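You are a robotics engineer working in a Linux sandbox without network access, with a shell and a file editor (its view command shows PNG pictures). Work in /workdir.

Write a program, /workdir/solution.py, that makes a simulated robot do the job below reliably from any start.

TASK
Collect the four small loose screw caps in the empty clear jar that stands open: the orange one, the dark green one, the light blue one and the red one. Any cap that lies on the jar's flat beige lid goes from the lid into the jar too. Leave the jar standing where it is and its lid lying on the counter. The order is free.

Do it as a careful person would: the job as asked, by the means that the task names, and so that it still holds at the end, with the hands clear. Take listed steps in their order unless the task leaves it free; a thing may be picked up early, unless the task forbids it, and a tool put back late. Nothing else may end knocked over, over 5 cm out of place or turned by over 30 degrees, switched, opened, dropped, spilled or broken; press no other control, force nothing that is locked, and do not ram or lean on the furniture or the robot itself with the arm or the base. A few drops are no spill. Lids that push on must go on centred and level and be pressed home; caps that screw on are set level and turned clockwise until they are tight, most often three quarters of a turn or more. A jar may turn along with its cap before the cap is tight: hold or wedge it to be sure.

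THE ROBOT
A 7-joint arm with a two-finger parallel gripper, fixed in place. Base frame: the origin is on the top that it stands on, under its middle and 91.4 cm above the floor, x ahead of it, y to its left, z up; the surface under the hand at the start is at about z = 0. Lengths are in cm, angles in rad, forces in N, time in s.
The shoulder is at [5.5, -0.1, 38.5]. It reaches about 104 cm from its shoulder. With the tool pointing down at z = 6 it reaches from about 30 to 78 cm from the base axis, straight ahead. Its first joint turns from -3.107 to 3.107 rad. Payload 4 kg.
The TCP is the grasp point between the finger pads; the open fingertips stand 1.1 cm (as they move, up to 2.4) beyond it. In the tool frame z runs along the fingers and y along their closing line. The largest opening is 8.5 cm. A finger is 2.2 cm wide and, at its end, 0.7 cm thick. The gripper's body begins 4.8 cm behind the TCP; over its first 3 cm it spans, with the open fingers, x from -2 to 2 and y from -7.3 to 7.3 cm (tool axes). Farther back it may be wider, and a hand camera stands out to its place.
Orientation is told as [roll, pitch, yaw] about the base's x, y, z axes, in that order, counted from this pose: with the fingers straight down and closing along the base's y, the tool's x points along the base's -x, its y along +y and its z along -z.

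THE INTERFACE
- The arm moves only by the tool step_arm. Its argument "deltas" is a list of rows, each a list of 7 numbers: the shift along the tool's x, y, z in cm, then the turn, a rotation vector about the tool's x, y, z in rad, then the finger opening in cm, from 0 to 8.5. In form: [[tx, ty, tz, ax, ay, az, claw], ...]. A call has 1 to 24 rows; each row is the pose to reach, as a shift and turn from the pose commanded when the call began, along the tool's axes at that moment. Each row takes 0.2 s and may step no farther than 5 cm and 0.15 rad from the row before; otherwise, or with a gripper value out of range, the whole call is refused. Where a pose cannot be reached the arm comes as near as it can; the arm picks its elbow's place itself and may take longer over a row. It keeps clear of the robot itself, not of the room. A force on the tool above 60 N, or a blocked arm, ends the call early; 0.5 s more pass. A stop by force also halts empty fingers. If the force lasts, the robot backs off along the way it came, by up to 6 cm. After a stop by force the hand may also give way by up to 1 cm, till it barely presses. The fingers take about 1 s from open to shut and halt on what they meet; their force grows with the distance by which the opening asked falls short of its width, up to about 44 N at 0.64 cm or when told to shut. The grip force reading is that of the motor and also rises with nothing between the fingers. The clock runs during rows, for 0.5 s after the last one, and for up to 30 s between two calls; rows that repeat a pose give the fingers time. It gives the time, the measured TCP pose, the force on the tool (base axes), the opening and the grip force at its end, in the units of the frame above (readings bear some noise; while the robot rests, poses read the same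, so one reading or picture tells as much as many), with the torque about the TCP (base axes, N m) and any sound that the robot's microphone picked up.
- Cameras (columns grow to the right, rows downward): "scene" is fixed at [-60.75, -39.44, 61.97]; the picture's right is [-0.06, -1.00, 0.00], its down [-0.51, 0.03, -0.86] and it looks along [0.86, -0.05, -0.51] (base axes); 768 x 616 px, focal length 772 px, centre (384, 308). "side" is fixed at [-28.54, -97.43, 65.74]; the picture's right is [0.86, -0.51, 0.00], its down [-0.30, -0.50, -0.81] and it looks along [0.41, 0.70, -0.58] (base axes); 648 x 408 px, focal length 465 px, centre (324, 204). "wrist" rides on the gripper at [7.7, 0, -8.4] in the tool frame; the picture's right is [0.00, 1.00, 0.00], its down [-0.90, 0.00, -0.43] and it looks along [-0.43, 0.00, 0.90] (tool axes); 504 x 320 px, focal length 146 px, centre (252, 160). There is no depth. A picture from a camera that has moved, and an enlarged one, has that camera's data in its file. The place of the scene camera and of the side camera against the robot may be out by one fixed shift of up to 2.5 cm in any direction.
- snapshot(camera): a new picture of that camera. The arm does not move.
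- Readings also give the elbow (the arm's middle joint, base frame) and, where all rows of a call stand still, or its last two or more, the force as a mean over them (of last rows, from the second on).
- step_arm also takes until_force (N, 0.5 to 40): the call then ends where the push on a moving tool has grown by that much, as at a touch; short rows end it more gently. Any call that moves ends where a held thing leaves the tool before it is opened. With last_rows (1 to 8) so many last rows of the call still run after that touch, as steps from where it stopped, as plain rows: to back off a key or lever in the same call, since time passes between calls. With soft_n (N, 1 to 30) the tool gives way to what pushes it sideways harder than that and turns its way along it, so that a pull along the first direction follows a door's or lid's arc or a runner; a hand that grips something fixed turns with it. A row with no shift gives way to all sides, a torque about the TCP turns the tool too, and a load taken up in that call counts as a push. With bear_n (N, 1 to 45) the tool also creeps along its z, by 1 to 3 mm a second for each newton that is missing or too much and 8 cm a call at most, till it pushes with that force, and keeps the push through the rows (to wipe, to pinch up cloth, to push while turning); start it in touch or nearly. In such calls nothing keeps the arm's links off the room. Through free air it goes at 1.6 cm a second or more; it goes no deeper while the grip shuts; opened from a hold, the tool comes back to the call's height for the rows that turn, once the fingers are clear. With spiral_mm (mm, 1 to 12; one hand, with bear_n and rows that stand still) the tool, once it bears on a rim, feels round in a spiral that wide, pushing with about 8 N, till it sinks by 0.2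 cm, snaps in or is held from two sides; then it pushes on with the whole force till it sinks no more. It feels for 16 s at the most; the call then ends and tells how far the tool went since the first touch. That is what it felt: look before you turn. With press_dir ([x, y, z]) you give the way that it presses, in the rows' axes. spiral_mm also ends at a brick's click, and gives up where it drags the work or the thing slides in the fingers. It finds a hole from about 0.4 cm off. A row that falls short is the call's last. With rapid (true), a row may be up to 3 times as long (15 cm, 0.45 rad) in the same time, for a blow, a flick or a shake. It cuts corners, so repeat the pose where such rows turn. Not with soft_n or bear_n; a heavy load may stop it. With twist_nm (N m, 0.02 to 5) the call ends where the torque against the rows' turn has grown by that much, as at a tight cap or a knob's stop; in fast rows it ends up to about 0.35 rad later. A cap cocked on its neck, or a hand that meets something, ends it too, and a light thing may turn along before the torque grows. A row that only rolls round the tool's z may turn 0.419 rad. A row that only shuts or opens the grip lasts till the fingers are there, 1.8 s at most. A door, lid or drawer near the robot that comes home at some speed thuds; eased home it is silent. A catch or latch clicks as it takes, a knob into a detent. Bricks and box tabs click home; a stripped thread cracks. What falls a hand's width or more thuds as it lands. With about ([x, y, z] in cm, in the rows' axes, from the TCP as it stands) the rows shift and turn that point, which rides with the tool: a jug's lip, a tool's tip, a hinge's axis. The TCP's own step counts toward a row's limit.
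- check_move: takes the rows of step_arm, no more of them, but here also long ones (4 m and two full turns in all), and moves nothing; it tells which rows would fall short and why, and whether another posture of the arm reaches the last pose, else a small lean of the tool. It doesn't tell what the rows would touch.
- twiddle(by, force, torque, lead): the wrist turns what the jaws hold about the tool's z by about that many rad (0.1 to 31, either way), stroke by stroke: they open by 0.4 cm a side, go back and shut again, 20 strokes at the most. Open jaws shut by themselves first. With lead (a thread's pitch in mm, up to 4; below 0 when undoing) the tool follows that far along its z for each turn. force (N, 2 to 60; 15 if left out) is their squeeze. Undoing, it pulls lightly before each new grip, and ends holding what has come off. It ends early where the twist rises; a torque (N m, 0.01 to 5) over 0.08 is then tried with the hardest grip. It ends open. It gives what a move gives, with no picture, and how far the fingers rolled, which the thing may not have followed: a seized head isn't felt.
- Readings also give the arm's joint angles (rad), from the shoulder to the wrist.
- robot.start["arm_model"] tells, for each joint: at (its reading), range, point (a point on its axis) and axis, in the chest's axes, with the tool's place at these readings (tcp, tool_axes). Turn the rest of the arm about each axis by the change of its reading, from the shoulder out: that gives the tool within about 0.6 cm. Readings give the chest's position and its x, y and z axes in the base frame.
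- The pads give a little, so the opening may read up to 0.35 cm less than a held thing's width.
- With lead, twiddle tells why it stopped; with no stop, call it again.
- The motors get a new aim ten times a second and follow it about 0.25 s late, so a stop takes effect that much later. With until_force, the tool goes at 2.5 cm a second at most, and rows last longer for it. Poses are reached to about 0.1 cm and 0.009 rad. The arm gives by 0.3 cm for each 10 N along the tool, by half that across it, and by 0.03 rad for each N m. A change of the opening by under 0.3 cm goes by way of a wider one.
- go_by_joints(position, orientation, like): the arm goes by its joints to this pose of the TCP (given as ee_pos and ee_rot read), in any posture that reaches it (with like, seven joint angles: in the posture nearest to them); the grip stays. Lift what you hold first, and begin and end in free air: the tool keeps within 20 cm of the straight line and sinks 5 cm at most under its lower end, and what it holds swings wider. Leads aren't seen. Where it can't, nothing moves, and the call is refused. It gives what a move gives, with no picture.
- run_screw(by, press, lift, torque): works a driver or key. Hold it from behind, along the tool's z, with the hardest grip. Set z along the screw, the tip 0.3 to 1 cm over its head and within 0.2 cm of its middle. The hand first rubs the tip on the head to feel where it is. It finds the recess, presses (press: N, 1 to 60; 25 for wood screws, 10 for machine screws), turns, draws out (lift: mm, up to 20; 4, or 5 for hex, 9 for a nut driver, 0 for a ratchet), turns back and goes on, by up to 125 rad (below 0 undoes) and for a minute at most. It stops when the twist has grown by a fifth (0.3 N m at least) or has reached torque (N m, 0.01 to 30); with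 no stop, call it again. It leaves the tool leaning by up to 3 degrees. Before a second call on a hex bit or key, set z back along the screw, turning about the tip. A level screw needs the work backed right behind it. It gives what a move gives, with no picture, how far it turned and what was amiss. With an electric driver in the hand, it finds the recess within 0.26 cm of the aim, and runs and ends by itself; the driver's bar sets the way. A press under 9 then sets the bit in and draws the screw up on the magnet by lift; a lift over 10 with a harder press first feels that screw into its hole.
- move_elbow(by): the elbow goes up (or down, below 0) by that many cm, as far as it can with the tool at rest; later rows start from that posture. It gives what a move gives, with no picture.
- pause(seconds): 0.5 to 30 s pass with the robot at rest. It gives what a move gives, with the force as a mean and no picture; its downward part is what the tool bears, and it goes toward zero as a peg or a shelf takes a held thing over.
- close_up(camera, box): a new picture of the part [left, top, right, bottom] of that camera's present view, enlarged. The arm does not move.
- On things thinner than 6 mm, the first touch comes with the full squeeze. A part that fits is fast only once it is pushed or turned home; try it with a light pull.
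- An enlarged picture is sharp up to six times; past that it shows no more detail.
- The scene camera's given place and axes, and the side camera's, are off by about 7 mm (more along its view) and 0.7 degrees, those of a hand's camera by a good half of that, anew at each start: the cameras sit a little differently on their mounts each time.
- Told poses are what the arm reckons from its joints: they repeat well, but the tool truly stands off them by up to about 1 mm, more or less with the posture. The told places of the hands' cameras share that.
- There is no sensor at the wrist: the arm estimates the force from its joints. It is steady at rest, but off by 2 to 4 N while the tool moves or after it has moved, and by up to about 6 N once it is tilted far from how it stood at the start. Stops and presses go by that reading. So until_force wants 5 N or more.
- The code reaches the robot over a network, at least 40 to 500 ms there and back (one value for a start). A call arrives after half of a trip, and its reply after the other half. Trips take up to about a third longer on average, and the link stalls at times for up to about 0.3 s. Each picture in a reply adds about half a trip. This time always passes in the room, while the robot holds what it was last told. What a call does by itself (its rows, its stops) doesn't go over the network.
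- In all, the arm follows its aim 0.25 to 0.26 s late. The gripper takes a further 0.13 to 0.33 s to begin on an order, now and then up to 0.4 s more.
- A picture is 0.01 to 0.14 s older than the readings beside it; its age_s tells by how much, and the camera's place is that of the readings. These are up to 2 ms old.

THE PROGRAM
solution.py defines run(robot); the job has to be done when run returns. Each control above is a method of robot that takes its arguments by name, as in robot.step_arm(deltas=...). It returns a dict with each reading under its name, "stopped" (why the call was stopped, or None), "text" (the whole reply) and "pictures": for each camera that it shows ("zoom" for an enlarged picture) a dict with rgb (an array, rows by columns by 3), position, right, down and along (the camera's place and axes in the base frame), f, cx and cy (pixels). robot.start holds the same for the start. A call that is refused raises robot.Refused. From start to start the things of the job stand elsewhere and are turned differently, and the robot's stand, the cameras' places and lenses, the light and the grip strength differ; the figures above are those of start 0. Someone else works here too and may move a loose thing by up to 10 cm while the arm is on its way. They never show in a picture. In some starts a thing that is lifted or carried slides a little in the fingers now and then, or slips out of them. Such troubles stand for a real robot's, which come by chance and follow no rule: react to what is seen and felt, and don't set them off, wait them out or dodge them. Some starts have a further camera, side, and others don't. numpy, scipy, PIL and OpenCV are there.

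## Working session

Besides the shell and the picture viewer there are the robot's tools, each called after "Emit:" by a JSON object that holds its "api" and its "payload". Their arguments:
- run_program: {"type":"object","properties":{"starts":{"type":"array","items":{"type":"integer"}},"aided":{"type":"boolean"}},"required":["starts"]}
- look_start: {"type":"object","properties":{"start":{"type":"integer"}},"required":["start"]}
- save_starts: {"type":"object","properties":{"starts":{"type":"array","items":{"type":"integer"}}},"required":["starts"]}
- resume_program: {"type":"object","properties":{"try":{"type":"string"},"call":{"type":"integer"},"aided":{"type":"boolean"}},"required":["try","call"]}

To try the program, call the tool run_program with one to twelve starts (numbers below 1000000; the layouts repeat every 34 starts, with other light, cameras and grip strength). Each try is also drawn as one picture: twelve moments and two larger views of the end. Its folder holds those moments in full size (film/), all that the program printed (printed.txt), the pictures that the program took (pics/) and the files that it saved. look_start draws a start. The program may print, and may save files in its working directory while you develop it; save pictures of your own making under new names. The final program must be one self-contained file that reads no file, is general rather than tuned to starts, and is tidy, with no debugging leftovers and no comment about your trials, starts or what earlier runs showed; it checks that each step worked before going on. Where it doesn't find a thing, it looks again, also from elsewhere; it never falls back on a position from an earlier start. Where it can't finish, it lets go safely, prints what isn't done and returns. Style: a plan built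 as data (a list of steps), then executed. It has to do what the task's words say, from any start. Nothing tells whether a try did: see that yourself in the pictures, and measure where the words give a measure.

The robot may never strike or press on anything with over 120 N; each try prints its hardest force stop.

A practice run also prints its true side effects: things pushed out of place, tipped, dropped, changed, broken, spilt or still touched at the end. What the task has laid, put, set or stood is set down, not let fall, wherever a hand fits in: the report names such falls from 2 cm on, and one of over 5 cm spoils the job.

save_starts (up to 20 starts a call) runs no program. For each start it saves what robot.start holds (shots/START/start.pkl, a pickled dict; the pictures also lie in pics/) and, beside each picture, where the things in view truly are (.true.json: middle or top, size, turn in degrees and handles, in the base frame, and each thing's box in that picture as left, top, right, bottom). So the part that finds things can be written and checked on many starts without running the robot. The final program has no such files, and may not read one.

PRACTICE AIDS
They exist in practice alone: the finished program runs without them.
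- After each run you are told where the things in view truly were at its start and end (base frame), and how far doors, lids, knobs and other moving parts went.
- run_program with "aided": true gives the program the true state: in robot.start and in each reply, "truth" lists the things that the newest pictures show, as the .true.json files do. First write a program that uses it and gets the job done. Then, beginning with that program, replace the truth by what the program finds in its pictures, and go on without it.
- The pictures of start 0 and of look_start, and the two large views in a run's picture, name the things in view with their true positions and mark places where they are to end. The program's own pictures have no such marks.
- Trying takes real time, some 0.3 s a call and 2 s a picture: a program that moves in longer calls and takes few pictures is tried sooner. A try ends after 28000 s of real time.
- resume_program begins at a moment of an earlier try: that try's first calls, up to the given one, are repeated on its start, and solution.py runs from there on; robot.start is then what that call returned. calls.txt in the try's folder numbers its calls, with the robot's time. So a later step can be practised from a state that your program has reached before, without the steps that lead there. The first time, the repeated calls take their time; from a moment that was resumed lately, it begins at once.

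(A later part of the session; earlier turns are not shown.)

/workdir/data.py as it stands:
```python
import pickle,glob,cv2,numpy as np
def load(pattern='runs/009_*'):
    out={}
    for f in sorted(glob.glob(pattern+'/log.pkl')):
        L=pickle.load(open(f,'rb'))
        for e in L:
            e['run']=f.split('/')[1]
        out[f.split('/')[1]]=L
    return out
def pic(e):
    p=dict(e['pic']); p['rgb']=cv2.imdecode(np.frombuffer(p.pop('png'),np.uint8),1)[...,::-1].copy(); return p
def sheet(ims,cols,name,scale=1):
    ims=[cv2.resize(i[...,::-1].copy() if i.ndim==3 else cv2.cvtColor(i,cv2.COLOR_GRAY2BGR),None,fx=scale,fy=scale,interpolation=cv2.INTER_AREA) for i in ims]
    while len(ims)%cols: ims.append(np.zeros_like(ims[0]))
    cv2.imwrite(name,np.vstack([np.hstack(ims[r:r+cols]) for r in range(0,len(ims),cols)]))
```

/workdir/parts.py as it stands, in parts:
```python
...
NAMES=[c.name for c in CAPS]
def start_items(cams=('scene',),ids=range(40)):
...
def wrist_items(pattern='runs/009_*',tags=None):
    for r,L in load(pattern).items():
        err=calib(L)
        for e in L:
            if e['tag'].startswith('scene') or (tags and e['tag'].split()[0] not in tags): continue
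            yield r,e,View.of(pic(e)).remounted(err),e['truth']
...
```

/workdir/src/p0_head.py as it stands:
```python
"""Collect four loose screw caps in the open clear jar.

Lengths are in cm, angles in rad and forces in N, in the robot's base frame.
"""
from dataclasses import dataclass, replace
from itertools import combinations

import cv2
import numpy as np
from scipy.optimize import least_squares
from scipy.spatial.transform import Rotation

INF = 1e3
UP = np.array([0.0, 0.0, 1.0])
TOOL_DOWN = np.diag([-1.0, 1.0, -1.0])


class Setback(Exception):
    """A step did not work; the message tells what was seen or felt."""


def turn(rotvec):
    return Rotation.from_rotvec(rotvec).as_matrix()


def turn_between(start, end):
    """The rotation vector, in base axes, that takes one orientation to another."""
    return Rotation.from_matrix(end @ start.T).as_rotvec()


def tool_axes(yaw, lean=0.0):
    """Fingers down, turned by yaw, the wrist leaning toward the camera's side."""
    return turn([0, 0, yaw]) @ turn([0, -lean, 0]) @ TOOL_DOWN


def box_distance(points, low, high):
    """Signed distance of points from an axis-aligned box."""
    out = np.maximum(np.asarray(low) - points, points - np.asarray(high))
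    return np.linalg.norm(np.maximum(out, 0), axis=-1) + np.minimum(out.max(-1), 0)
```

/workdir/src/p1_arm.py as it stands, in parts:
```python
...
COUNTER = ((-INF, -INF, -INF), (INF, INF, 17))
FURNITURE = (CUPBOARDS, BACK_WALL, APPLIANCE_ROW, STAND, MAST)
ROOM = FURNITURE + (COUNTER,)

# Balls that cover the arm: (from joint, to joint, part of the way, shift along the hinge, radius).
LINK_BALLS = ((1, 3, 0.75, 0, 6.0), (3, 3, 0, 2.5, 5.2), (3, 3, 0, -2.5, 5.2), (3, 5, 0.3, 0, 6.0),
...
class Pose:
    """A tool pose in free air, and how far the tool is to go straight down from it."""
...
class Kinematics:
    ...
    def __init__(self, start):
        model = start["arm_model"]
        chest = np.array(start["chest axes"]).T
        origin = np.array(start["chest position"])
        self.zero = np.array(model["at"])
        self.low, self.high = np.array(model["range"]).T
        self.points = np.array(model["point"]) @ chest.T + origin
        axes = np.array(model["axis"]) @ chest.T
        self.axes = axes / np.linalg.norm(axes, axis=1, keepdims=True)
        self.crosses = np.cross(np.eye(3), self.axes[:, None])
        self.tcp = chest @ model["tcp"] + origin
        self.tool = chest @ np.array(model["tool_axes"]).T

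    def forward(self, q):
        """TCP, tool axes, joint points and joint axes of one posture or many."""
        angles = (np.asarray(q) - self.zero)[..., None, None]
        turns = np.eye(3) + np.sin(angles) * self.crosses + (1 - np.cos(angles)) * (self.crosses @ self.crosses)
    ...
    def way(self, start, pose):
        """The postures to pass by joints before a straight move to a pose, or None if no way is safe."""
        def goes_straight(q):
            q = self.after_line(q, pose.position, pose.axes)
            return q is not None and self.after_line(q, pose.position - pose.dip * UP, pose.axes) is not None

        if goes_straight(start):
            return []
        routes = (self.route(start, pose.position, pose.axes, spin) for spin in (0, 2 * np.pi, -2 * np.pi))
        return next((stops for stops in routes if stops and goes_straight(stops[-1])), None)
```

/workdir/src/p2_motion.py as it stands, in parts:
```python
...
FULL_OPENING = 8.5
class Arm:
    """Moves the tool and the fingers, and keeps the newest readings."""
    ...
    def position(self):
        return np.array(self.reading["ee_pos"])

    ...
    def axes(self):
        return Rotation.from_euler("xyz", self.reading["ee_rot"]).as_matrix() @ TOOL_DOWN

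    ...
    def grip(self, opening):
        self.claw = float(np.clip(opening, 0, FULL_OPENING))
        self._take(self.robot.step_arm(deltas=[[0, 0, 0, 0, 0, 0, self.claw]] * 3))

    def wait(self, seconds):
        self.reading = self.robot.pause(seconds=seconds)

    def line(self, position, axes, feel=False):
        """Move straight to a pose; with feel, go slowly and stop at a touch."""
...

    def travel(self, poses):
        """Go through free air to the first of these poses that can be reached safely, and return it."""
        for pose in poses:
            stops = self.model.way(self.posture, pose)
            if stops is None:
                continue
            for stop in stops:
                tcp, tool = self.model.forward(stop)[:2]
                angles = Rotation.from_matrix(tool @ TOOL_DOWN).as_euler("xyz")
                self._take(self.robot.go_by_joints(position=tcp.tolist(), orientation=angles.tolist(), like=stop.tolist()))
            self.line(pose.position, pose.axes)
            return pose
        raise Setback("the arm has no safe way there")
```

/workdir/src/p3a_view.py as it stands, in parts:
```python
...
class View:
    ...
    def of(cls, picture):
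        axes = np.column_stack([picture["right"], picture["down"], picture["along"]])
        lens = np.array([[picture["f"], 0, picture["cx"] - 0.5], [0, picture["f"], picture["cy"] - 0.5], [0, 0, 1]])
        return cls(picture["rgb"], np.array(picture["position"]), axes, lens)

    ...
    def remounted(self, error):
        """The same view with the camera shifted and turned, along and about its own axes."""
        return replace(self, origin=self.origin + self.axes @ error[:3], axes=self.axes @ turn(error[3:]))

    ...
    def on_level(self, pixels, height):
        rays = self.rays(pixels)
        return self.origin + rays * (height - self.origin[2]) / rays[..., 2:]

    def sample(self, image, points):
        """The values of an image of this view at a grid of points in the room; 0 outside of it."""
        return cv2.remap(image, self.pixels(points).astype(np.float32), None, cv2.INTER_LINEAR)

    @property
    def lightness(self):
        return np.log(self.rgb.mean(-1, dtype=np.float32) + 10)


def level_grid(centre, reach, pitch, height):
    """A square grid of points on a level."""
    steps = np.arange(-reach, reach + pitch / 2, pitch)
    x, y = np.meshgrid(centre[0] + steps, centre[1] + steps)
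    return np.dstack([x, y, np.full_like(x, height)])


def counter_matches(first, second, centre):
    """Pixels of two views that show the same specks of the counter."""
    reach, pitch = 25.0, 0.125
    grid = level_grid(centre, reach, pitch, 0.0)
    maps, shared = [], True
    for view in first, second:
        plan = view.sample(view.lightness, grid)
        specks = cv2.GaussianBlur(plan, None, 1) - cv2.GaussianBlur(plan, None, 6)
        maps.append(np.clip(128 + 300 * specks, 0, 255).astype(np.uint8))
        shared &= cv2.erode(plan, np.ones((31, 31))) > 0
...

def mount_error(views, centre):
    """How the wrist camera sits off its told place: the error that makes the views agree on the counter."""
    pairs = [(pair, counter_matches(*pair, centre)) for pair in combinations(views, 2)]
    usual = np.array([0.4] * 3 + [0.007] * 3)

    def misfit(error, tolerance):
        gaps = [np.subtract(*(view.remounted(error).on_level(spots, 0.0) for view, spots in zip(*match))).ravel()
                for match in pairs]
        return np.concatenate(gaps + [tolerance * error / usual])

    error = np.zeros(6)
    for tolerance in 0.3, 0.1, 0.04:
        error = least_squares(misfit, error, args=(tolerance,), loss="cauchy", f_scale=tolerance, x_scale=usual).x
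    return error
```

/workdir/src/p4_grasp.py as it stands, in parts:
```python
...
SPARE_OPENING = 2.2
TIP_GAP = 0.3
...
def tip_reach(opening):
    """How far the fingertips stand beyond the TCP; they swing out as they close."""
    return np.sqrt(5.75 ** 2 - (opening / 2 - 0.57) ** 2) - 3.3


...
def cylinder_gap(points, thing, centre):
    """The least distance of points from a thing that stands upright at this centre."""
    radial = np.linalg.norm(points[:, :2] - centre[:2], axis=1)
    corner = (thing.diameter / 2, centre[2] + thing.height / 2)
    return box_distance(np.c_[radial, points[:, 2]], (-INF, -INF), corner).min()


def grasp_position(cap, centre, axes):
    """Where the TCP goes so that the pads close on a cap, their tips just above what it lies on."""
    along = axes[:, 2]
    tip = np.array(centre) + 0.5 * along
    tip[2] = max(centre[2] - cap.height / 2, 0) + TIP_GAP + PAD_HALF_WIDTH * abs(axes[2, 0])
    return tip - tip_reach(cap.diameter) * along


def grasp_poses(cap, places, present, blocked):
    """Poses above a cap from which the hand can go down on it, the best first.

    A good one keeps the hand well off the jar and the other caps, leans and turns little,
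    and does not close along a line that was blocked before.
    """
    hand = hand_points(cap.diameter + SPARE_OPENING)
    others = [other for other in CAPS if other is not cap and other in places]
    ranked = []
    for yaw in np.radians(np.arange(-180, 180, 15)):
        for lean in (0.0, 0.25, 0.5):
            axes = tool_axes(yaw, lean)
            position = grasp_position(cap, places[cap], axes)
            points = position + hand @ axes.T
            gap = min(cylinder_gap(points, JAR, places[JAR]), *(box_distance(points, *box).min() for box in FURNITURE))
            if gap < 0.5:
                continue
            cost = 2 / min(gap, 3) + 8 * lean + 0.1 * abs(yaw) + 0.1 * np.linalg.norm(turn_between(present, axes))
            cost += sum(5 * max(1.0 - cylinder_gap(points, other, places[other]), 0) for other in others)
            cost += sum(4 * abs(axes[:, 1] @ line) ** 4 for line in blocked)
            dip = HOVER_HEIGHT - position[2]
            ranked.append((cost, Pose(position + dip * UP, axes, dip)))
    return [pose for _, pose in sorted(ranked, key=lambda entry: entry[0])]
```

View /workdir/view/b.png

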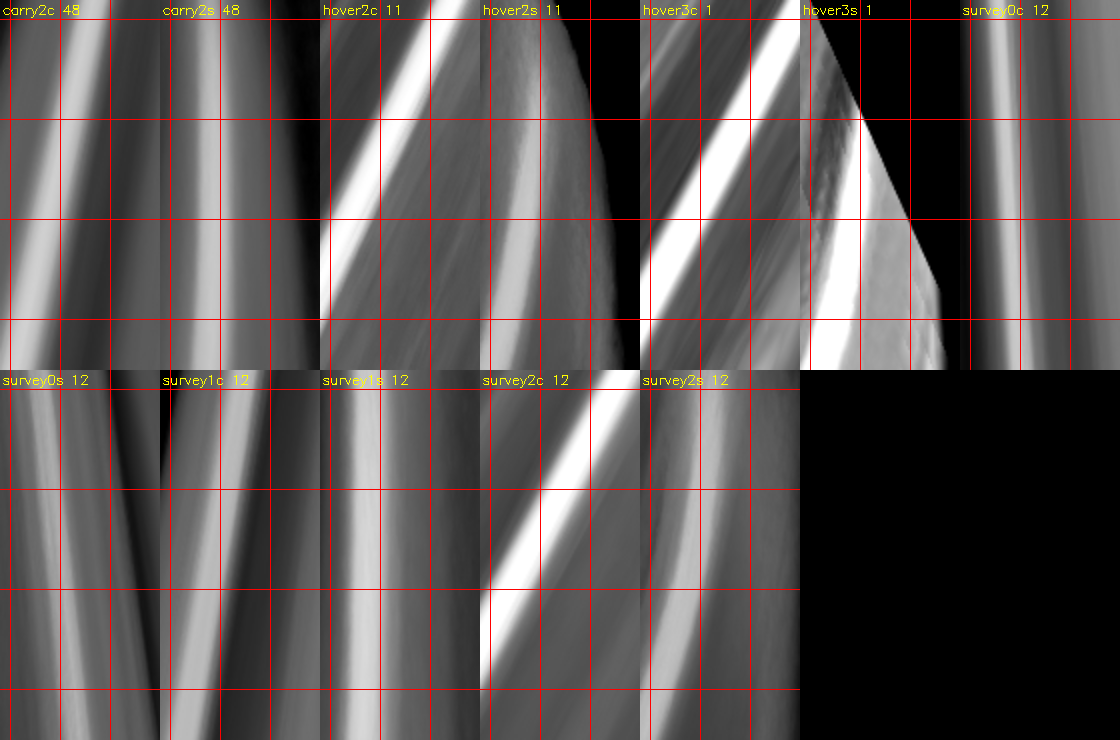

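```bash
cd /workdir; cat > src/p0b_things.py <<'EOF'


# ---------------------------------------------------------------- the things

@dataclass(frozen=True)
class Thing:
    """An upright cylinder; a cap also has a tint.

    A tint scores a colour from about 0, for the counter and for greys, to about 1, for the cap.
    It is given how much redder, bluer and lighter than the counter the colour is, in log units.
    """
    name: str
    diameter: float
    height: float
    tint: Callable = None


def blue_tint(red, blue, light):
    return np.minimum(-2.5 * red - 0.8, 3 * blue - 0.2)


def red_tint(red, blue, light):
    return np.minimum(red + blue, 2 * red)


def green_tint(red, blue, light):
    return np.minimum.reduce([-1.2 * (red + blue), -1.8 * red, 0.6 - 2 * blue])


def orange_tint(red, blue, light):
    return np.minimum(red - blue + 0.4 * light, 0.7 - 3 * (red + blue))


JAR = Thing("jar", 9.6, 15.8)
RING_RADIUS, RING_HEIGHT = 3.92, 14.55  # the pale ring that shows in the jar's neck

# The widest goes in first, so that no cap hides a later one in the jar.
CAPS = (Thing("light blue cap", 4.2, 1.8, blue_tint), Thing("red cap", 3.6, 2.8, red_tint),
        Thing("dark green cap", 3.2, 1.6, green_tint), Thing("orange cap", 2.7, 1.6, orange_tint))

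HOVER_HEIGHT = JAR.height + 6.5
SURVEY_HEIGHT = 32.0
EOF
sed -i 's/^from itertools import combinations/from itertools import combinations\nfrom typing import Callable/; s/^from dataclasses import dataclass, replace/from dataclasses import dataclass, replace\nfrom functools import cached_property/' src/p0_head.py
python3 - <<'EOF'
p='/workdir/src/p3a_view.py'
s=open(p).read()
a=s.index('    def sample'); b=s.index('def level_grid')
s=s[:a]+'''    def sample(self, image, points):
        """The values of an image of this view at a grid of points in the room; 0 outside of it."""
        pixels = self.pixels(points).reshape(len(points), -1, 2).astype(np.float32)
        return cv2.remap(image, pixels, None, cv2.INTER_LINEAR).reshape(points.shape[:-1] + image.shape[2:])

    @cached_property
    def lightness(self):
        return np.log(self.rgb.mean(-1, dtype=np.float32) + 10)

    @cached_property
    def colours(self):
        """How much redder, bluer and lighter than the counter each pixel is, whatever the light."""
        rgb = cv2.GaussianBlur(self.rgb.astype(np.float32), None, 0.8) + 4
        spots = self.sample(rgb, level_grid(np.mean(WORKTOP, 0), 50, 0.5, 0.0))
        spots = spots[on_worktop(level_grid(np.mean(WORKTOP, 0), 50, 0.5, 0.0)) & (spots.min(-1) >= 4)]
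        red, green, blue = np.moveaxis(np.log(rgb / np.median(spots, axis=0)), -1, 0)
        return red - green, blue - green, (red + green + blue) / 3


WORKTOP = ((-24, -95, -INF), (21, -14, INF))
def on_worktop(points):
    return box_distance(points, *WORKTOP) < 0


'''+s[b:]
open(p,'w').write(s)
EOF
cat > src/p3b_find.py <<'EOF'


# ---------------------------------------------------------------- finding things

# The ways in which a cap's axis may point: upright, or level in any direction.
CAP_AXES = np.array([UP] + [[np.cos(a), np.sin(a), 0] for a in np.linspace(0, np.pi, 12, endpoint=False)])


@dataclass
class Sighting:
    """The ray from a camera to the middle of a cap, and how badly the patch fits the cap's shape."""
    origin: np.ndarray
    ray: np.ndarray
    misfit: float

    def at_height(self, height):
        return self.origin + self.ray * (height - self.origin[2]) / self.ray[2]

    def miss(self, point):
        return np.linalg.norm(np.cross(point - self.origin, self.ray))


def measure_patch(view, outline, cap, height):
    """Compare a patch's widths with those that the cap would show with its middle at this height."""
    rays = view.rays(outline[:, 0])
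    ray = rays.mean(0) / np.linalg.norm(rays.mean(0))
    distance = (height - view.origin[2]) / ray[2]
    across = np.linalg.svd(ray[None])[2][1:]
    flat = (distance * rays @ across.T).astype(np.float32)
    angles = np.linspace(0, np.pi, 12, endpoint=False)
    spokes = np.c_[np.cos(angles), np.sin(angles)]
    widths = np.ptp(flat @ spokes.T, axis=0) + distance * (ray @ view.axes[:, 2]) / view.lens[0, 0]
    slant = np.abs(CAP_AXES @ across.T @ spokes.T).clip(0, 1)
    expected = cap.diameter * np.sqrt(1 - slant ** 2) + cap.height * slant
    hull = cv2.moments(cv2.convexHull(flat))
    ragged = 1 - cv2.contourArea(flat) / hull["m00"]
    misfit = np.sqrt(((widths - expected) ** 2).mean(1)).min() / cap.diameter + 0.5 * ragged
    middle = distance * ray + np.array([hull["m10"], hull["m01"]]) / hull["m00"] @ across
    return Sighting(view.origin, middle / np.linalg.norm(middle), misfit)


def sight_cap(view, cap, height=1.7, limit=0.2):
    """The patch of a view that has a cap's colour and best fits its shape, or None."""
    tint = cap.tint(*view.colours)
    sightings = []
    for level in 0.15, 0.22, 0.32, 0.45, 0.6:
        mask = cv2.morphologyEx((tint > level).astype(np.uint8), cv2.MORPH_OPEN, np.ones((3, 3)))
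        for outline in cv2.findContours(mask, cv2.RETR_EXTERNAL, cv2.CHAIN_APPROX_SIMPLE)[0]:
            if cv2.contourArea(outline) > 40 and on_worktop(view.on_level(outline[0, 0], height)):
                sightings.append(measure_patch(view, outline, cap, height))
    return min((s for s in sightings if s.misfit < limit), key=lambda s: s.misfit, default=None)


def ring_scores(view, centres):
    """How well the near half of the jar's ring stands out, for a jar at each of these places."""
    toward = view.origin - centres
    angles = np.arctan2(toward[..., 1:2], toward[..., 0:1]) + np.linspace(-1.3, 1.3, 25)
    spokes = np.stack([np.cos(angles), np.sin(angles), 0 * angles], -1)
    inner, ring, outer = (view.sample(view.lightness, centres[..., None, :] + (RING_RADIUS + step) * spokes)
                          for step in (-0.35, 0, 0.35))
    return np.clip(ring - np.maximum(inner, outer), -0.1, 0.2).mean(-1)
EOF
cat > t_det.py <<'EOF'
from parts import *
import sys,collections
pat=sys.argv[1] if len(sys.argv)>1 else 'runs/009_*'
res=collections.defaultdict(list); S=collections.defaultdict(list); T0={}
for r,e,v,tr in wrist_items(pat,tags=('survey','hover','near')):
    kind=e['tag'].split()[0]
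    for c in CAPS:
        T=np.array(tr[c.name]['centre'])
        if kind!='survey' and not e['tag'].endswith(c.name): continue
        s=sight_cap(v,c,1.7 if kind=='survey' else T[2],limit=9)
        if s is None: res[kind,c.name].append((9,9,9,9)); continue
        d=s.at_height(T[2])-T
        res[kind,c.name].append((s.misfit,s.miss(T),d[0],d[1]))
        if s.misfit<.15 and s.miss(T)<1: S[r,c.name].append(s); T0[r,c.name]=T
for k,a in res.items():
    a=np.array(a); ok=a[:,1]<1
    print(k,len(a),'true',ok.sum(),'misfit',np.percentile(a[ok,0],[50,90,100]),'miss',np.percentile(a[ok,1],[50,90,100]),'bias',a[ok,2:].mean(0),'false misfits',np.sort(a[~ok,0])[:4])
for c in CAPS:
  for sl in (slice(0,-2),slice(None)):
    E=[]
    for (r,n),ss in S.items():
        if n!=c.name: continue
        ss=ss[sl]
        if len(ss)<2: continue
        T=T0[r,n]; W=[(np.eye(3)-np.outer(s.ray,s.ray))/np.linalg.norm(s.origin-T)**2 for s in ss]
        E.append(np.linalg.solve(sum(W),sum(w@s.origin for w,s in zip(W,ss)))-T)
    print(c.name,len(E),'mean',np.mean(E,0),'min',np.min(E,0),'max',np.max(E,0))
EOF
python3 t_det.py
```

```text
('survey', 'light blue cap') 36 true 36 misfit [0.04 0.04 0.05] miss [0.17 0.29 0.33] bias [0.09 0.01] false misfits []
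('survey', 'red cap') 36 true 24 misfit [0.1  0.2  0.23] miss [0.37 0.74 0.85] bias [-0.06 -0.42] false misfits [9. 9. 9. 9.]
('survey', 'dark green cap') 36 true 36 misfit [0.03 0.04 0.05] miss [0.15 0.24 0.27] bias [0.07 0.05] false misfits []
('survey', 'orange cap') 36 true 36 misfit [0.03 0.04 0.05] miss [0.14 0.21 0.23] bias [ 0.06 -0.01] false misfits []
('hover', 'light blue cap') 12 true 12 misfit [0.04 0.04 0.04] miss [0.21 0.29 0.3 ] bias [ 0.14 -0.05] false misfits []
('near', 'light blue cap') 12 true 12 misfit [0.03 0.03 0.04] miss [0.15 0.24 0.26] bias [ 0.05 -0.09] false misfits []
('hover', 'red cap') 12 true 12 misfit [0.05 0.06 0.06] miss [0.17 0.33 0.36] bias [0.17 0.04] false misfits []
('near', 'red cap') 12 true 12 misfit [0.03 0.04 0.05] miss [0.11 0.23 0.26] bias [ 0.09 -0.01] false misfits []
('hover', 'dark green cap') 12 true 12 misfit [0.03 0.04 0.04] miss [0.11 0.21 0.22] bias [0.04 0.04] false misfits []
('near', 'dark green cap') 12 true 12 misfit [0.04 0.05 0.05] miss [0.09 0.19 0.19] bias [0.04 0.02] false misfits []
('hover', 'orange cap') 12 true 12 misfit [0.03 0.04 0.04] miss [0.16 0.2  0.22] bias [ 0.06 -0.03] false misfits []
('near', 'orange cap') 12 true 12 misfit [0.02 0.03 0.05] miss [0.13 0.18 0.23] bias [ 0.04 -0.01] false misfits []
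light blue cap 12 mean [ 0.1  -0.03  0.38] min [-0.07 -0.19  0.32] max [0.3  0.13 0.42]
light blue cap 12 mean [ 0.05 -0.04  0.09] min [-0.11 -0.19 -0.14] max [0.22 0.12 0.17]
red cap 1 mean [-0.08  0.05  0.97] min [-0.08  0.05  0.97] max [-0.08  0.05  0.97]
red cap 12 mean [ 0.07 -0.07  0.16] min [-0.05 -0.22 -0.13] max [0.26 0.16 0.43]
dark green cap 12 mean [ 0.01 -0.04  0.27] min [-0.14 -0.19  0.21] max [0.19 0.1  0.31]
dark green cap 12 mean [ 0.03 -0.01  0.09] min [-0.08 -0.14 -0.1 ] max [0.18 0.13 0.19]
orange cap 12 mean [ 0.02 -0.05  0.17] min [-0.12 -0.2   0.05] max [0.21 0.09 0.24]
orange cap 12 mean [ 0.03 -0.02  0.05] min [-0.13 -0.19 -0.26] max [0.21 0.16 0.19]
```

```bash
cd /workdir; python3 - <<'EOF'
p='/workdir/src/p3a_view.py'
s=open(p).read()
a=s.index('        spots = self.sample(rgb'); b=s.index('        red, green, blue = np.moveaxis')
s=s[:a]+'''        pixels = np.dstack(np.meshgrid(*map(np.arange, self.size)))[::4, ::4]
        counter = on_worktop(self.on_level(pixels, 0.0))
        spots = rgb[::4, ::4][counter] if counter.any() else rgb.reshape(-1, 3)
'''+s[b:]
s=s.replace('''WORKTOP = ((-24, -95, -INF), (21, -14, INF))
def on_worktop(points):
    return box_distance(points, *WORKTOP) < 0


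''','')
s=s.replace('''@dataclass
class View:''','''def on_worktop(points):
    return box_distance(points, *WORKTOP) < 0


@dataclass
class View:''')
s=s.replace("return self.origin + rays * (height - self.origin[2]) / rays[..., 2:]","return self.origin + rays * (height - self.origin[2]) / np.minimum(rays[..., 2:], -1e-3)")
open(p,'w').write(s)
p='/workdir/src/p1_arm.py'
s=open(p).read()
s=s.replace("ROOM = FURNITURE + (COUNTER,)\n","ROOM = FURNITURE + (COUNTER,)\nWORKTOP = ((-25, -90, -INF), (21, -14, INF))  # the free part of the counter\n")
open(p,'w').write(s)
EOF
cat > t_jar.py <<'EOF'
from parts import *
import sys,collections,time
pat=sys.argv[1] if len(sys.argv)>1 else 'runs/009_*'
res=collections.defaultdict(list); SV=collections.defaultdict(list)
def ev(sc,g,J,near=1.0):
    d=np.linalg.norm(g[...,:2]-J[:2],axis=-1); k=np.unravel_index(np.where(d<near,sc,-1).argmax(),sc.shape)
    far=np.linalg.norm(g-g[k],axis=-1)>1.5
    return sc[k],sc[far].max(),d[k]
for r,e,v,tr in wrist_items(pat,tags=('survey','carry')):
    J=np.array(tr['jar']['centre']); g=level_grid(J+[1.07,2.03,0],20 if e['tag']=='survey' else 12,.2,RING_HEIGHT); sc=ring_scores(v,g)
    key=e['tag']+(str(len(SV[r])) if e['tag']=='survey' else '')
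    res[key].append(ev(sc,g,J))
    if e['tag']=='survey':
        SV[r].append(sc)
        if len(SV[r])==3: res['mean'].append(ev(np.mean(SV[r],0),g,J))
for i,cam,v,tr in start_items(('scene','side')):
    if 'jar' not in tr: continue
    J=np.array(tr['jar']['centre']); g=level_grid(J,20,.2,RING_HEIGHT); res[cam].append(ev(ring_scores(v,g),g,J,6))
np.set_printoptions(precision=3)
for k,a in res.items():
    a=np.array(a); print(k,len(a),'true',np.percentile(a[:,0],[0,10,50]),'false',np.percentile(a[:,1],[50,90,100]),'err',np.percentile(a[:,2],[50,100]))
EOF
python3 t_jar.py
cat > t_scene.py <<'EOF'
from parts import *
import collections
res=collections.defaultdict(list)
for i,cam,v,tr in start_items(('scene','side')):
    for c in CAPS:
        if c.name not in tr: continue
        s=sight_cap(v,c,limit=9); T=np.array(tr[c.name]['centre'])
        res[cam,c.name].append((9,99,i) if s is None else (s.misfit,np.linalg.norm(s.at_height(1.7)-T),i))
for k,a in res.items():
    a=np.array(a); ok=a[:,1]<7
    print(k,len(a),ok.sum(),'misfit',np.percentile(a[ok,0],[50,90,100]),'err',np.percentile(a[ok,1],[50,100]),'false',a[~ok][np.argsort(a[~ok,0])][:3].tolist() and np.sort(a[~ok,0])[:5])
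EOF
python3 t_scene.py
```

```text
survey0 12 true [0.194 0.197 0.2  ] false [0.063 0.08  0.082] err [0.133 0.264]
survey1 12 true [0.187 0.191 0.197] false [0.05  0.054 0.056] err [0.199 0.214]
survey2 12 true [0.143 0.159 0.176] false [0.06  0.066 0.07 ] err [0.174 0.264]
mean 12 true [0.152 0.172 0.187] false [0.015 0.018 0.02 ] err [0.214 0.264]
carry light blue cap 12 true [0.19  0.196 0.199] false [0.051 0.056 0.061] err [0.133 0.264]
carry red cap 12 true [0.178 0.186 0.197] false [0.055 0.063 0.077] err [0.184 0.272]
carry dark green cap 12 true [0.183 0.192 0.198] false [0.049 0.061 0.063] err [0.184 0.272]
carry orange cap 12 true [0.183 0.19  0.199] false [0.045 0.057 0.062] err [0.184 0.214]
scene 40 true [0.161 0.179 0.197] false [0.083 0.13  0.152] err [1.655 5.064]
side 40 true [0.146 0.179 0.197] false [0.077 0.114 0.171] err [1.49  3.883]
('scene', 'light blue cap') 40 40 misfit [0.02 0.03 0.04] err [1.51 3.97] false []
('scene', 'red cap') 40 40 misfit [0.03 0.03 0.04] err [1.62 4.52] false []
('scene', 'dark green cap') 40 40 misfit [0.03 0.05 0.1 ] err [2.27 6.21] false []
('scene', 'orange cap') 40 40 misfit [0.03 0.04 0.16] err [2.34 6.05] false []
('side', 'light blue cap') 40 40 misfit [0.04 0.05 0.2 ] err [1.53 3.22] false []
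('side', 'red cap') 40 40 misfit [0.04 0.05 0.05] err [1.4 3.8] false []
('side', 'dark green cap') 40 40 misfit [0.04 0.08 0.11] err [2.51 5.13] false []
('side', 'orange cap') 40 40 misfit [0.05 0.09 0.21] err [2.31 4.95] false []
```

```bash
cd /workdir; python3 - <<'EOF'
import re
# ---- arm model: reach pre-check
p='src/p1_arm.py'
s=open(p).read()
s=s.replace('''        self.tool = chest @ np.array(model["tool_axes"]).T
''','''        self.tool = chest @ np.array(model["tool_axes"]).T
        shoulder, elbow, wrist = self.points[[1, 3, 5]]
        self.wrist = self.tool.T @ (wrist - self.tcp)
        self.reach = np.linalg.norm(elbow - shoulder) + np.linalg.norm(wrist - elbow)
''')
s=s.replace('''        if goes_straight(start):
            return []
''','''        if np.linalg.norm(pose.position + pose.axes @ self.wrist - self.points[1]) > self.reach:
            return None
        if goes_straight(start):
            return []
''')
open(p,'w').write(s)

p='src/p2_motion.py'
s=open(p).read()
s=s.replace('''    def wait(self, seconds):
        self.reading = self.robot.pause(seconds=seconds)

''','')
s=s.replace('''    def travel(self, poses):''','''    def rise(self, height):
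        if self.position[2] < height - 0.5:
            self.line(at_height(self.position, height), self.axes)

    def upright_axes(self):
        """All orientations with the fingers straight down, the nearest first."""
        return sorted(map(tool_axes, YAWS), key=lambda axes: np.linalg.norm(turn_between(self.axes, axes)))

    def travel(self, poses):''')
open(p,'w').write(s)

p='src/p0_head.py'
s=open(p).read()
s=s.replace('''TOOL_DOWN = np.diag([-1.0, 1.0, -1.0])
''','''TOOL_DOWN = np.diag([-1.0, 1.0, -1.0])
YAWS = np.radians(np.arange(-180, 180, 15))
''')
s=s.replace('''def box_distance(''','''def at_height(point, height):
    return np.array([point[0], point[1], height])


def apart(a, b):
    """The level distance between points."""
    return np.linalg.norm((a - b)[..., :2], axis=-1)


def box_distance(''')
s=s.replace("from dataclasses import","from collections import Counter, defaultdict\nfrom dataclasses import")
open(p,'w').write(s)

p='src/p4_grasp.py'
s=open(p).read()
s=s.replace('''    for yaw in np.radians(np.arange(-180, 180, 15)):
        for lean in (0.0, 0.25, 0.5):''','''    for yaw in YAWS:
        for lean in 0.0, 0.25, -0.25, 0.5, -0.5:''').replace("8 * lean","8 * abs(lean)")
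s=s.replace('''    radial = np.linalg.norm(points[:, :2] - centre[:2], axis=1)
''','').replace("np.c_[radial, points[:, 2]]","np.c_[apart(points, centre), points[:, 2]]")
open(p,'w').write(s)

p='src/p3a_view.py'
s=open(p).read()
s=s.replace('''def mount_error(views, centre):
    """How the wrist camera sits off its told place: the error that makes the views agree on the counter."""
    pairs = [(pair, counter_matches(*pair, centre)) for pair in combinations(views, 2)]
''','''def mount_error(pairs):
    """How the wrist camera sits off its told place: the error that makes pairs of views agree on the counter."""
''')
open(p,'w').write(s)

p='src/p3b_find.py'
s=open(p).read()
s=s.replace('''    def at_height(self, height):''','''    def on_level(self, height):''')
a=s.index('def ring_scores')
s=s[:a]+'''def crossing(sightings):
    """The point nearest to the rays of some sightings; near and well-shaped ones count most."""
    weights = [(np.eye(3) - np.outer(s.ray, s.ray)) * (s.ray[2] / s.origin[2] / max(s.misfit, 0.05)) ** 2
               for s in sightings]
    return np.linalg.solve(sum(weights), sum(weight @ s.origin for weight, s in zip(weights, sightings)))


def agreeing(sightings):
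    """The largest group of sightings, two at least, that meet in a point just above the counter."""
    for count in range(len(sightings), 1, -1):
        for group in combinations(sightings[::-1], count):
            point = crossing(group)
            if -0.5 < point[2] < 6 and all(s.miss(point) < 0.5 for s in group):
                return list(group)
    return []


def ring_scores(view, centres):
    """How well the near half of the jar's ring stands out, for a jar at each of these places."""
    toward = view.origin - centres
    facing = np.arctan2(toward[..., 1], toward[..., 0])
    ridges = []
    for angle in np.linspace(-1.3, 1.3, 21):
        spoke = np.dstack([np.cos(facing + angle), np.sin(facing + angle), 0 * facing])
        inner, ring, outer = (view.sample(view.lightness, centres + (RING_RADIUS + step) * spoke)
                              for step in (-0.35, 0, 0.35))
        ridges.append(np.clip(ring - np.maximum(inner, outer), -0.1, 0.2))
    return np.mean(ridges, 0)


def sight_jar(views, around, reach):
    """The middle of the jar, if these views show it standing within reach of a point; else None."""
    grid = level_grid(around, reach, 0.2, RING_HEIGHT)
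    scores = np.mean([ring_scores(view, grid) for view in views], 0) * on_worktop(grid)
    if scores.max() < 0.1:
        return None
    peak = apart(grid, grid.reshape(-1, 3)[scores.argmax()]) < 0.7
    weights = np.maximum(scores[peak] - 0.6 * scores.max(), 0)
    return at_height(np.average(grid[peak], 0, weights), JAR.height / 2)


def area_in_jar(view, cap, jar):
    """How much of the jar's floor, seen from above, has a cap's colour, in square cm."""
    pitch = 0.1
    grid = level_grid(jar, JAR.diameter / 2, pitch, 2.5)
    tinted = view.sample(cap.tint(*view.colours), grid) > 0.3
    return (tinted & (apart(grid, jar) < JAR.diameter / 2 - 0.4)).sum() * pitch ** 2


class Eyes:
    """Takes the pictures, and learns how the wrist camera truly sits on the tool."""

    def __init__(self, robot, arm):
        self.robot, self.arm = robot, arm
        self.fixed_cameras = [name for name in robot.start["pictures"] if name != "wrist"]
        view = View.of(robot.start["pictures"]["wrist"])
        self.mount = replace(view, origin=arm.axes.T @ (view.origin - arm.position), axes=arm.axes.T @ view.axes)
        self.matched = []
        self.error = np.zeros(6)

    def glimpses(self, things):
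        """The rough places at which the fixed cameras show these things."""
        places = []
        for name in self.fixed_cameras:
            view = View.of(self.robot.snapshot(camera=name)["pictures"][name])
            for thing in things:
                if thing is JAR:
                    places.append(sight_jar([view], WORKTOP_MIDDLE, 38))
                elif sighting := sight_cap(view, thing):
                    places.append(sighting.on_level(thing.height))
        return [place for place in places if place is not None]

    def _told_view(self, target, zoom):
        arm = self.arm
        camera = replace(self.mount, origin=arm.position + arm.axes @ self.mount.origin, axes=arm.axes @ self.mount.axes)
        half = camera.size / zoom / 2
        middle = np.clip(camera.pixels(target), half, camera.size - half)
        box = np.r_[middle - half, middle + half].round().astype(int).tolist()
        return View.of(self.robot.close_up(camera="wrist", box=box)["pictures"]["zoom"])

    def look(self, target, zoom):
        """An enlarged wrist view of a point."""
        return self._told_view(target, zoom).remounted(self.error)

    def survey(self, centre):
        """Three wrist views of the counter round a point, a shift and a turn apart."""
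        views = []
        for shift, yaws in (9, [0]), (-9, [0]), (-9, [np.pi / 2, -np.pi / 2]):
            spot = at_height(centre, 0) + [0, shift, 0]
            self.arm.travel(Pose(at_height(spot + pull * (WORKTOP_MIDDLE - spot), SURVEY_HEIGHT), tool_axes(yaw))
                            for pull in np.linspace(0, 1, 6) for yaw in yaws)
            views.append(self._told_view(spot, 2))
        self.matched += [(pair, counter_matches(*pair, centre)) for pair in combinations(views, 2)]
        self.error = mount_error(self.matched)
        return [view.remounted(self.error) for view in views]

    def look_down_on(self, point):
        """A wrist view from straight above a point."""
        self.arm.travel(Pose(at_height(point - axes @ self.mount.origin, HOVER_HEIGHT + 2), axes)
                        for axes in self.arm.upright_axes())
        return self.look(point, 2)
'''
open(p,'w').write(s)
p='src/p1_arm.py'
s=open(p).read()
s=s.replace("  # the free part of the counter\n","  # the free part of the counter\nWORKTOP_MIDDLE = np.mean(WORKTOP, 0)\n")
open(p,'w').write(s)
EOF
cat > src/p5_job.py <<'EOF'


# ---------------------------------------------------------------- the job

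MOVED = 1.0  # a thing that is seen this far from its place has been moved
MAX_SETBACKS = 5


class Job:
    """What is known of the things, and the steps of the job. A step that does not work raises Setback."""

    def __init__(self, robot):
        self.arm = Arm(robot)
        self.eyes = Eyes(robot, self.arm)
        self.places = {}
        self.sightings = {}
        self.blocked = defaultdict(list)
        self.collected = set()
        self.grasp_pose = None

    def _survey(self, centre):
        """Note the place of each thing that shows round a point."""
        views = self.eyes.survey(centre)
        jar = sight_jar(views, centre, 25)
        if jar is not None:
            self.places[JAR] = jar
        for cap in CAPS:
            sightings = agreeing([sighting for view in views if (sighting := sight_cap(view, cap))])
            if sightings and JAR in self.places and apart(crossing(sightings), self.places[JAR]) > JAR.diameter / 2:
                self.places[cap], self.sightings[cap] = crossing(sightings), sightings
                self.collected.discard(cap)

    def _search(self, thing):
        """Survey where the fixed cameras show a thing, then all along the worktop, till it is found."""
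        sweep = [WORKTOP_MIDDLE + [x, y, 0] for y in (0, 22, -22) for x in (-8, 8)]
        for spot in self.eyes.glimpses([thing]) + sweep:
            self._survey(spot)
            if thing in self.places:
                return
        raise Setback("it is nowhere to be seen")

    def _shows_in_jar(self, cap):
        jar = self.places[JAR]
        return area_in_jar(self.eyes.look_down_on(at_height(jar, 0)), cap, jar) > 1.5

    def _is_holding(self):
        return self.grasp_pose is not None and self.arm.opening > 1.0

    def _check_hold(self):
        if not self._is_holding():
            raise Setback("it has left the fingers")

    def clear_hand(self, _):
        """Leave the hand open and high up; a cap that it still holds is set down where it came from."""
        self.arm.rise(HOVER_HEIGHT)
        if self._is_holding():
            pose = self.arm.travel([self.grasp_pose])
            with suppress(Setback):
                self.arm.line(pose.position - pose.dip * UP, pose.axes, feel=True)
            self.arm.grip(self.arm.opening + SPARE_OPENING)
        self.grasp_pose = None
        self.arm.rise(SURVEY_HEIGHT)
        self.arm.grip(FULL_OPENING)

    def overlook(self, _):
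        """Forget all places and survey the area where the fixed cameras show the things."""
        self.places.clear()
        glimpses = self.eyes.glimpses([JAR] + [cap for cap in CAPS if cap not in self.collected])
        self._survey(np.mean(glimpses, 0) if glimpses else WORKTOP_MIDDLE)

    def locate(self, thing):
        if thing in self.places:
            return
        if thing is not JAR and self._shows_in_jar(thing):
            self.collected.add(thing)
        else:
            self._search(thing)

    def approach(self, cap):
        """Bring the open fingers just above a cap, making sure on the way that nothing has moved."""
        pose = self.grasp_pose = self.arm.travel(grasp_poses(cap, self.places, self.arm.axes, self.blocked[cap]))

    def grasp(self, cap):
        pass
EOF
```

```text
(no output)
```

```bash
cd /workdir; python3 - <<'EOF'
p='src/p5_job.py'
s=open(p).read()
s=s[:s.index('    def approach(self, cap):')]
s=s.replace("MAX_SETBACKS = 5","MAX_SETBACKS = 6")
s=s.replace("        self.grasp_pose = None\n\n    def _survey","        self.grasp_pose = None\n        self.gripping = False\n\n    def _survey")
s=s.replace("return self.grasp_pose is not None and self.arm.opening > 1.0","return self.gripping and self.arm.opening > 1.0")
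s=s.replace("        self.grasp_pose = None\n        self.arm.rise(SURVEY_HEIGHT)","        self.gripping = False\n        self.arm.rise(SURVEY_HEIGHT)")
s=s.replace("[WORKTOP_MIDDLE + [x, y, 0] for y in (0, 22, -22) for x in (-8, 8)]","[WORKTOP_MIDDLE + [0, y, 0] for y in (0, 22, -22)]")
s+='''    def approach(self, cap):
        """Bring the open fingers just above a cap, making sure on the way that nothing has moved."""
        place = self.places[cap]
        pose = self.grasp_pose = self.arm.travel(grasp_poses(cap, self.places, self.arm.axes, self.blocked[cap]))
        self.arm.grip(cap.diameter + SPARE_OPENING)
        jar = sight_jar([self.eyes.look(place, 1)], self.places[JAR], 12)
        if jar is not None and apart(jar, self.places[JAR]) > MOVED:
            raise Setback("the jar is no longer at its place")
        self.arm.line(pose.position - (pose.dip - cap.height - 2.5) * UP, pose.axes, feel=True)
        sighting = sight_cap(self.eyes.look(place, 2), cap, place[2])
        if sighting is None or sighting.miss(place) > MOVED:
            raise Setback("it is no longer at its place")
        self.places[cap] = crossing(self.sightings[cap] + [sighting])

    def grasp(self, cap):
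        axes = self.grasp_pose.axes
        try:
            self.arm.line(grasp_position(cap, self.places[cap], axes), axes, feel=True)
            self.arm.grip(0)
            width = self.arm.opening
            if not cap.height - 0.5 < width < np.hypot(cap.diameter, cap.height):
                self.arm.grip(cap.diameter + SPARE_OPENING)
                raise Setback(f"the fingers closed to {width:.1f} cm, which is not its width")
        except Setback:
            self.blocked[cap].append(axes[:, 1])
            raise
        self.gripping = True
        del self.places[cap]

    def carry(self, cap):
        """Bring the held cap over the jar's mouth, and see that the mouth is there."""
        self.arm.rise(HOVER_HEIGHT)
        for _ in range(3):
            self._check_hold()
            self.locate(JAR)
            above = at_height(self.places.pop(JAR), HOVER_HEIGHT)
            self.arm.travel(Pose(above, axes, HOVER_HEIGHT - JAR.height) for axes in self.arm.upright_axes())
            jar = sight_jar([self.eyes.look(at_height(above, RING_HEIGHT), 1.5)], above, 4)
            if jar is not None and apart(jar, above) < MOVED:
                self.places[JAR] = jar
                return
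        raise Setback("the jar's mouth is not under the hand")

    def release(self, cap):
        """Lower the cap to the rim and let go; fingers that went deeper would jam in the mouth."""
        self._check_hold()
        height = JAR.height + TIP_GAP + tip_reach(self.arm.opening)
        self.arm.line(at_height(self.places[JAR], height), self.arm.axes, feel=True)
        self.arm.grip(FULL_OPENING)
        self.gripping = False
        self.arm.rise(HOVER_HEIGHT)

    def confirm(self, cap):
        if not self._shows_in_jar(cap):
            raise Setback("it does not show in the jar")
        self.collected.add(cap)

    def inspect(self, _):
        """See that the jar still stands at its place and that no collected cap shows outside it."""
        collected = set(self.collected)
        self._survey(self.places.pop(JAR))
        if JAR not in self.places:
            raise Setback("the jar does not show standing at its place")
        if self.collected != collected:
            raise Setback("a cap shows outside the jar")


@dataclass
class Step:
    action: Callable
    thing: Thing = None

    def __str__(self):
        return self.action.__name__ + (f" {self.thing.name}" if self.thing else "")


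CAP_ACTIONS = (Job.locate, Job.approach, Job.grasp, Job.carry, Job.release, Job.confirm)


def make_plan(caps):
    plan = [Step(Job.clear_hand), Step(Job.overlook), Step(Job.locate, JAR)]
    plan += [Step(action, cap) for cap in caps for action in CAP_ACTIONS]
    return plan + [Step(Job.inspect, JAR)]


def execute(plan, job, robot):
    """Do a plan's steps in order, passing over caps that are in the jar; return the step that failed, if any."""
    for step in plan:
        if step.thing in job.collected:
            continue
        try:
            step.action(job, step.thing)
        except (Setback, robot.Refused) as trouble:
            print(f"{step}: {trouble}")
            return step
    return None


def run(robot):
    job = Job(robot)
    setbacks = Counter()
    failed = execute(make_plan(CAPS), job, robot)
    while failed:
        setbacks[failed.thing] += 1
        if setbacks[JAR] + setbacks[None] >= MAX_SETBACKS:
            print(f"Not done: given up at the step '{failed}'.")
            break
        caps = sorted((cap for cap in CAPS if setbacks[cap] < MAX_SETBACKS), key=lambda cap: setbacks[cap])
        failed = execute(make_plan(caps), job, robot)
    execute([Step(Job.clear_hand)], job, robot)
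    missing = [cap.name for cap in CAPS if cap not in job.collected]
    print(f"Not done: not seen in the jar: {', '.join(missing)}." if missing else "All four caps are in the jar.")
'''
open(p,'w').write(s)
p='src/p0_head.py'
s=open(p).read()
s=s.replace("from dataclasses import","from contextlib import suppress\nfrom dataclasses import")
open(p,'w').write(s)
EOF
cat > build.sh <<'EOF'
#!/bin/bash
# usage: build.sh [dev wrapper]
cd /workdir
cat src/p0_head.py src/p0b_things.py src/p1_arm.py src/p2_motion.py src/p3a_view.py src/p3b_find.py src/p4_grasp.py src/p5_job.py "$@" > solution.py
python3 -c "import solution" && wc -l solution.py
EOF
chmod +x build.sh; ./build.sh
cat > t_injar.py <<'EOF'
from parts import *
import sys,collections
res=collections.defaultdict(list)
for r,e,v,tr in wrist_items(tags=('check',)):
    J=np.array(tr['jar']['centre']); k=NAMES.index(e['tag'][6:])
    for i,c in enumerate(CAPS):
        if i>=k: res[c.name,i==k].append(area_in_jar(v,c,J))
for k,a in res.items(): print(k,np.sort(a)[:6] if k[1] else np.sort(a)[-4:])
EOF
python3 t_injar.py
```

```text
846 solution.pyTraceback (most recent call last):
  File "/workdir/t_injar.py", line 4, in <module>
    for r,e,v,tr in wrist_items(tags=('check',)):
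                    ~~~~~~~~~~~^^^^^^^^^^^^^^^^^
  File "/workdir/parts.py", line 22, in wrist_items
    err=calib(L)
  File "/workdir/parts.py", line 8, in calib
    return mount_error([View.of(pic(e)) for e in S],c)
TypeError: mount_error() takes 1 positional argument but 2 were given
```

```bash
cd /workdir; sed -i 's/return mount_error(\[View.of(pic(e)) for e in S\],c)/return mount_error([(p,counter_matches(*p,c)) for p in combinations([View.of(pic(e)) for e in S],2)])/' parts.py; python3 t_injar.py; wc -l src/*; awk 'length>120' solution.py
```

```text
('light blue cap', True) [13.13 13.22 13.46 13.54 13.55 13.61]
('red cap', False) [0. 0. 0. 0.]
('dark green cap', False) [0. 0. 0. 0.]
('orange cap', False) [0.13 0.14 0.15 0.16]
('red cap', True) [ 9.11  9.86  9.88  9.97 10.11 10.13]
('dark green cap', True) [4.15 5.43 5.81 5.97 8.46 9.51]
('orange cap', True) [0.55 1.86 4.9  4.93 5.13 6.81]
   54 src/p0_head.py
   42 src/p0b_things.py
  160 src/p1_arm.py
   77 src/p2_motion.py
  102 src/p3a_view.py
  154 src/p3b_find.py
   66 src/p4_grasp.py
  191 src/p5_job.py
  846 total
                self._take(self.robot.go_by_joints(position=tcp.tolist(), orientation=angles.tolist(), like=stop.tolist()))
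        camera = replace(self.mount, origin=arm.position + arm.axes @ self.mount.origin, axes=arm.axes @ self.mount.axes)
```

```bash
cd /workdir; cat > t_injar2.py <<'EOF'
from parts import *
ims=[]
for r,e,v,tr in wrist_items(tags=('check',)):
    if not e['tag'].endswith('orange cap'): continue
    J=np.array(tr['jar']['centre']); c=CAPS[3]; a=area_in_jar(v,c,J)
    if a<6:
        g=level_grid(J,7,.07,2.5); im=v.sample(v.rgb,g).copy(); t=np.clip(v.sample(c.tint(*v.colours),g)*255/0.6,0,255).astype(np.uint8)
        cv2.circle(im,(100,100),63,(0,255,0)); cv2.putText(im,'%.2f'%a,(2,14),0,.5,(255,255,0)); print(r,np.array(tr[c.name]['centre'])-J,tr[c.name]['tilt'])
        ims.append(np.vstack([im,cv2.cvtColor(t,cv2.COLOR_GRAY2RGB)]))
sheet(ims,len(ims),'view/b.png')
EOF
python3 t_injar2.py
```

```text
009_start12 [ 1.9  2.3 -5.2] 84
009_start14 [-0.2 -0.5 -4.9] 180
009_start3 [ 0.4 -0.3 -4.4] 90
009_start5 [ 2.8 -0.9 -4.9] 97
009_start6 [ 1.2  1.  -4.2] 89
```

View /workdir/view/b.png

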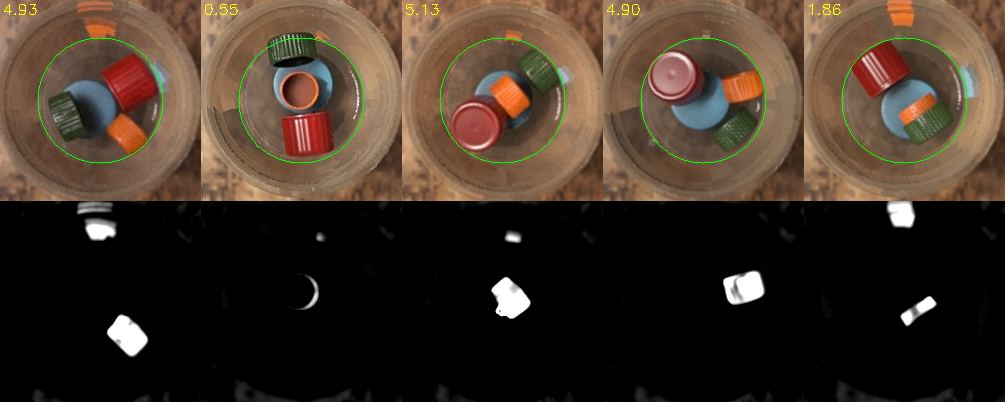

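```bash
cd /workdir; cat > t_injar3.py <<'EOF'
from parts import *
import collections
ims=[]; res=collections.defaultdict(list)
for r,e,v,tr in wrist_items(tags=('end','survey','carry')):
    J=np.array(tr['jar']['centre'])
    if e['tag']=='survey':
        for c in CAPS: res['empty',c.name].append(area_in_jar(v,c,J))
    elif e['tag']=='end':
        c=CAPS[3]; a=area_in_jar(v,c,J); res['end',c.name].append(a)
        if r[9:] in('12','14','3','5','6'):
            g=level_grid(J,7,.07,2.5); im=v.sample(v.rgb,g).copy(); t=np.clip(v.sample(c.tint(*v.colours),g)*255/0.6,0,255).astype(np.uint8)
            cv2.circle(im,(100,100),63,(0,255,0)); cv2.putText(im,'%.2f'%a,(2,14),0,.5,(255,255,0))
            ims.append(np.vstack([im,cv2.cvtColor(t,cv2.COLOR_GRAY2RGB)]))
sheet(ims,len(ims),'view/b.png')
for k,a in res.items(): print(k,np.sort(a)[:6] if k[0]=='end' else np.sort(a)[-4:])
EOF
python3 t_injar3.py
```

```text
('empty', 'light blue cap') [0.05 0.09 0.18 0.23]
('empty', 'red cap') [0. 0. 0. 0.]
('empty', 'dark green cap') [0.14 0.16 0.18 0.22]
('empty', 'orange cap') [0.13 0.13 0.13 0.28]
('end', 'orange cap') [0.98 1.44 2.06 3.38 4.39 6.46]
```

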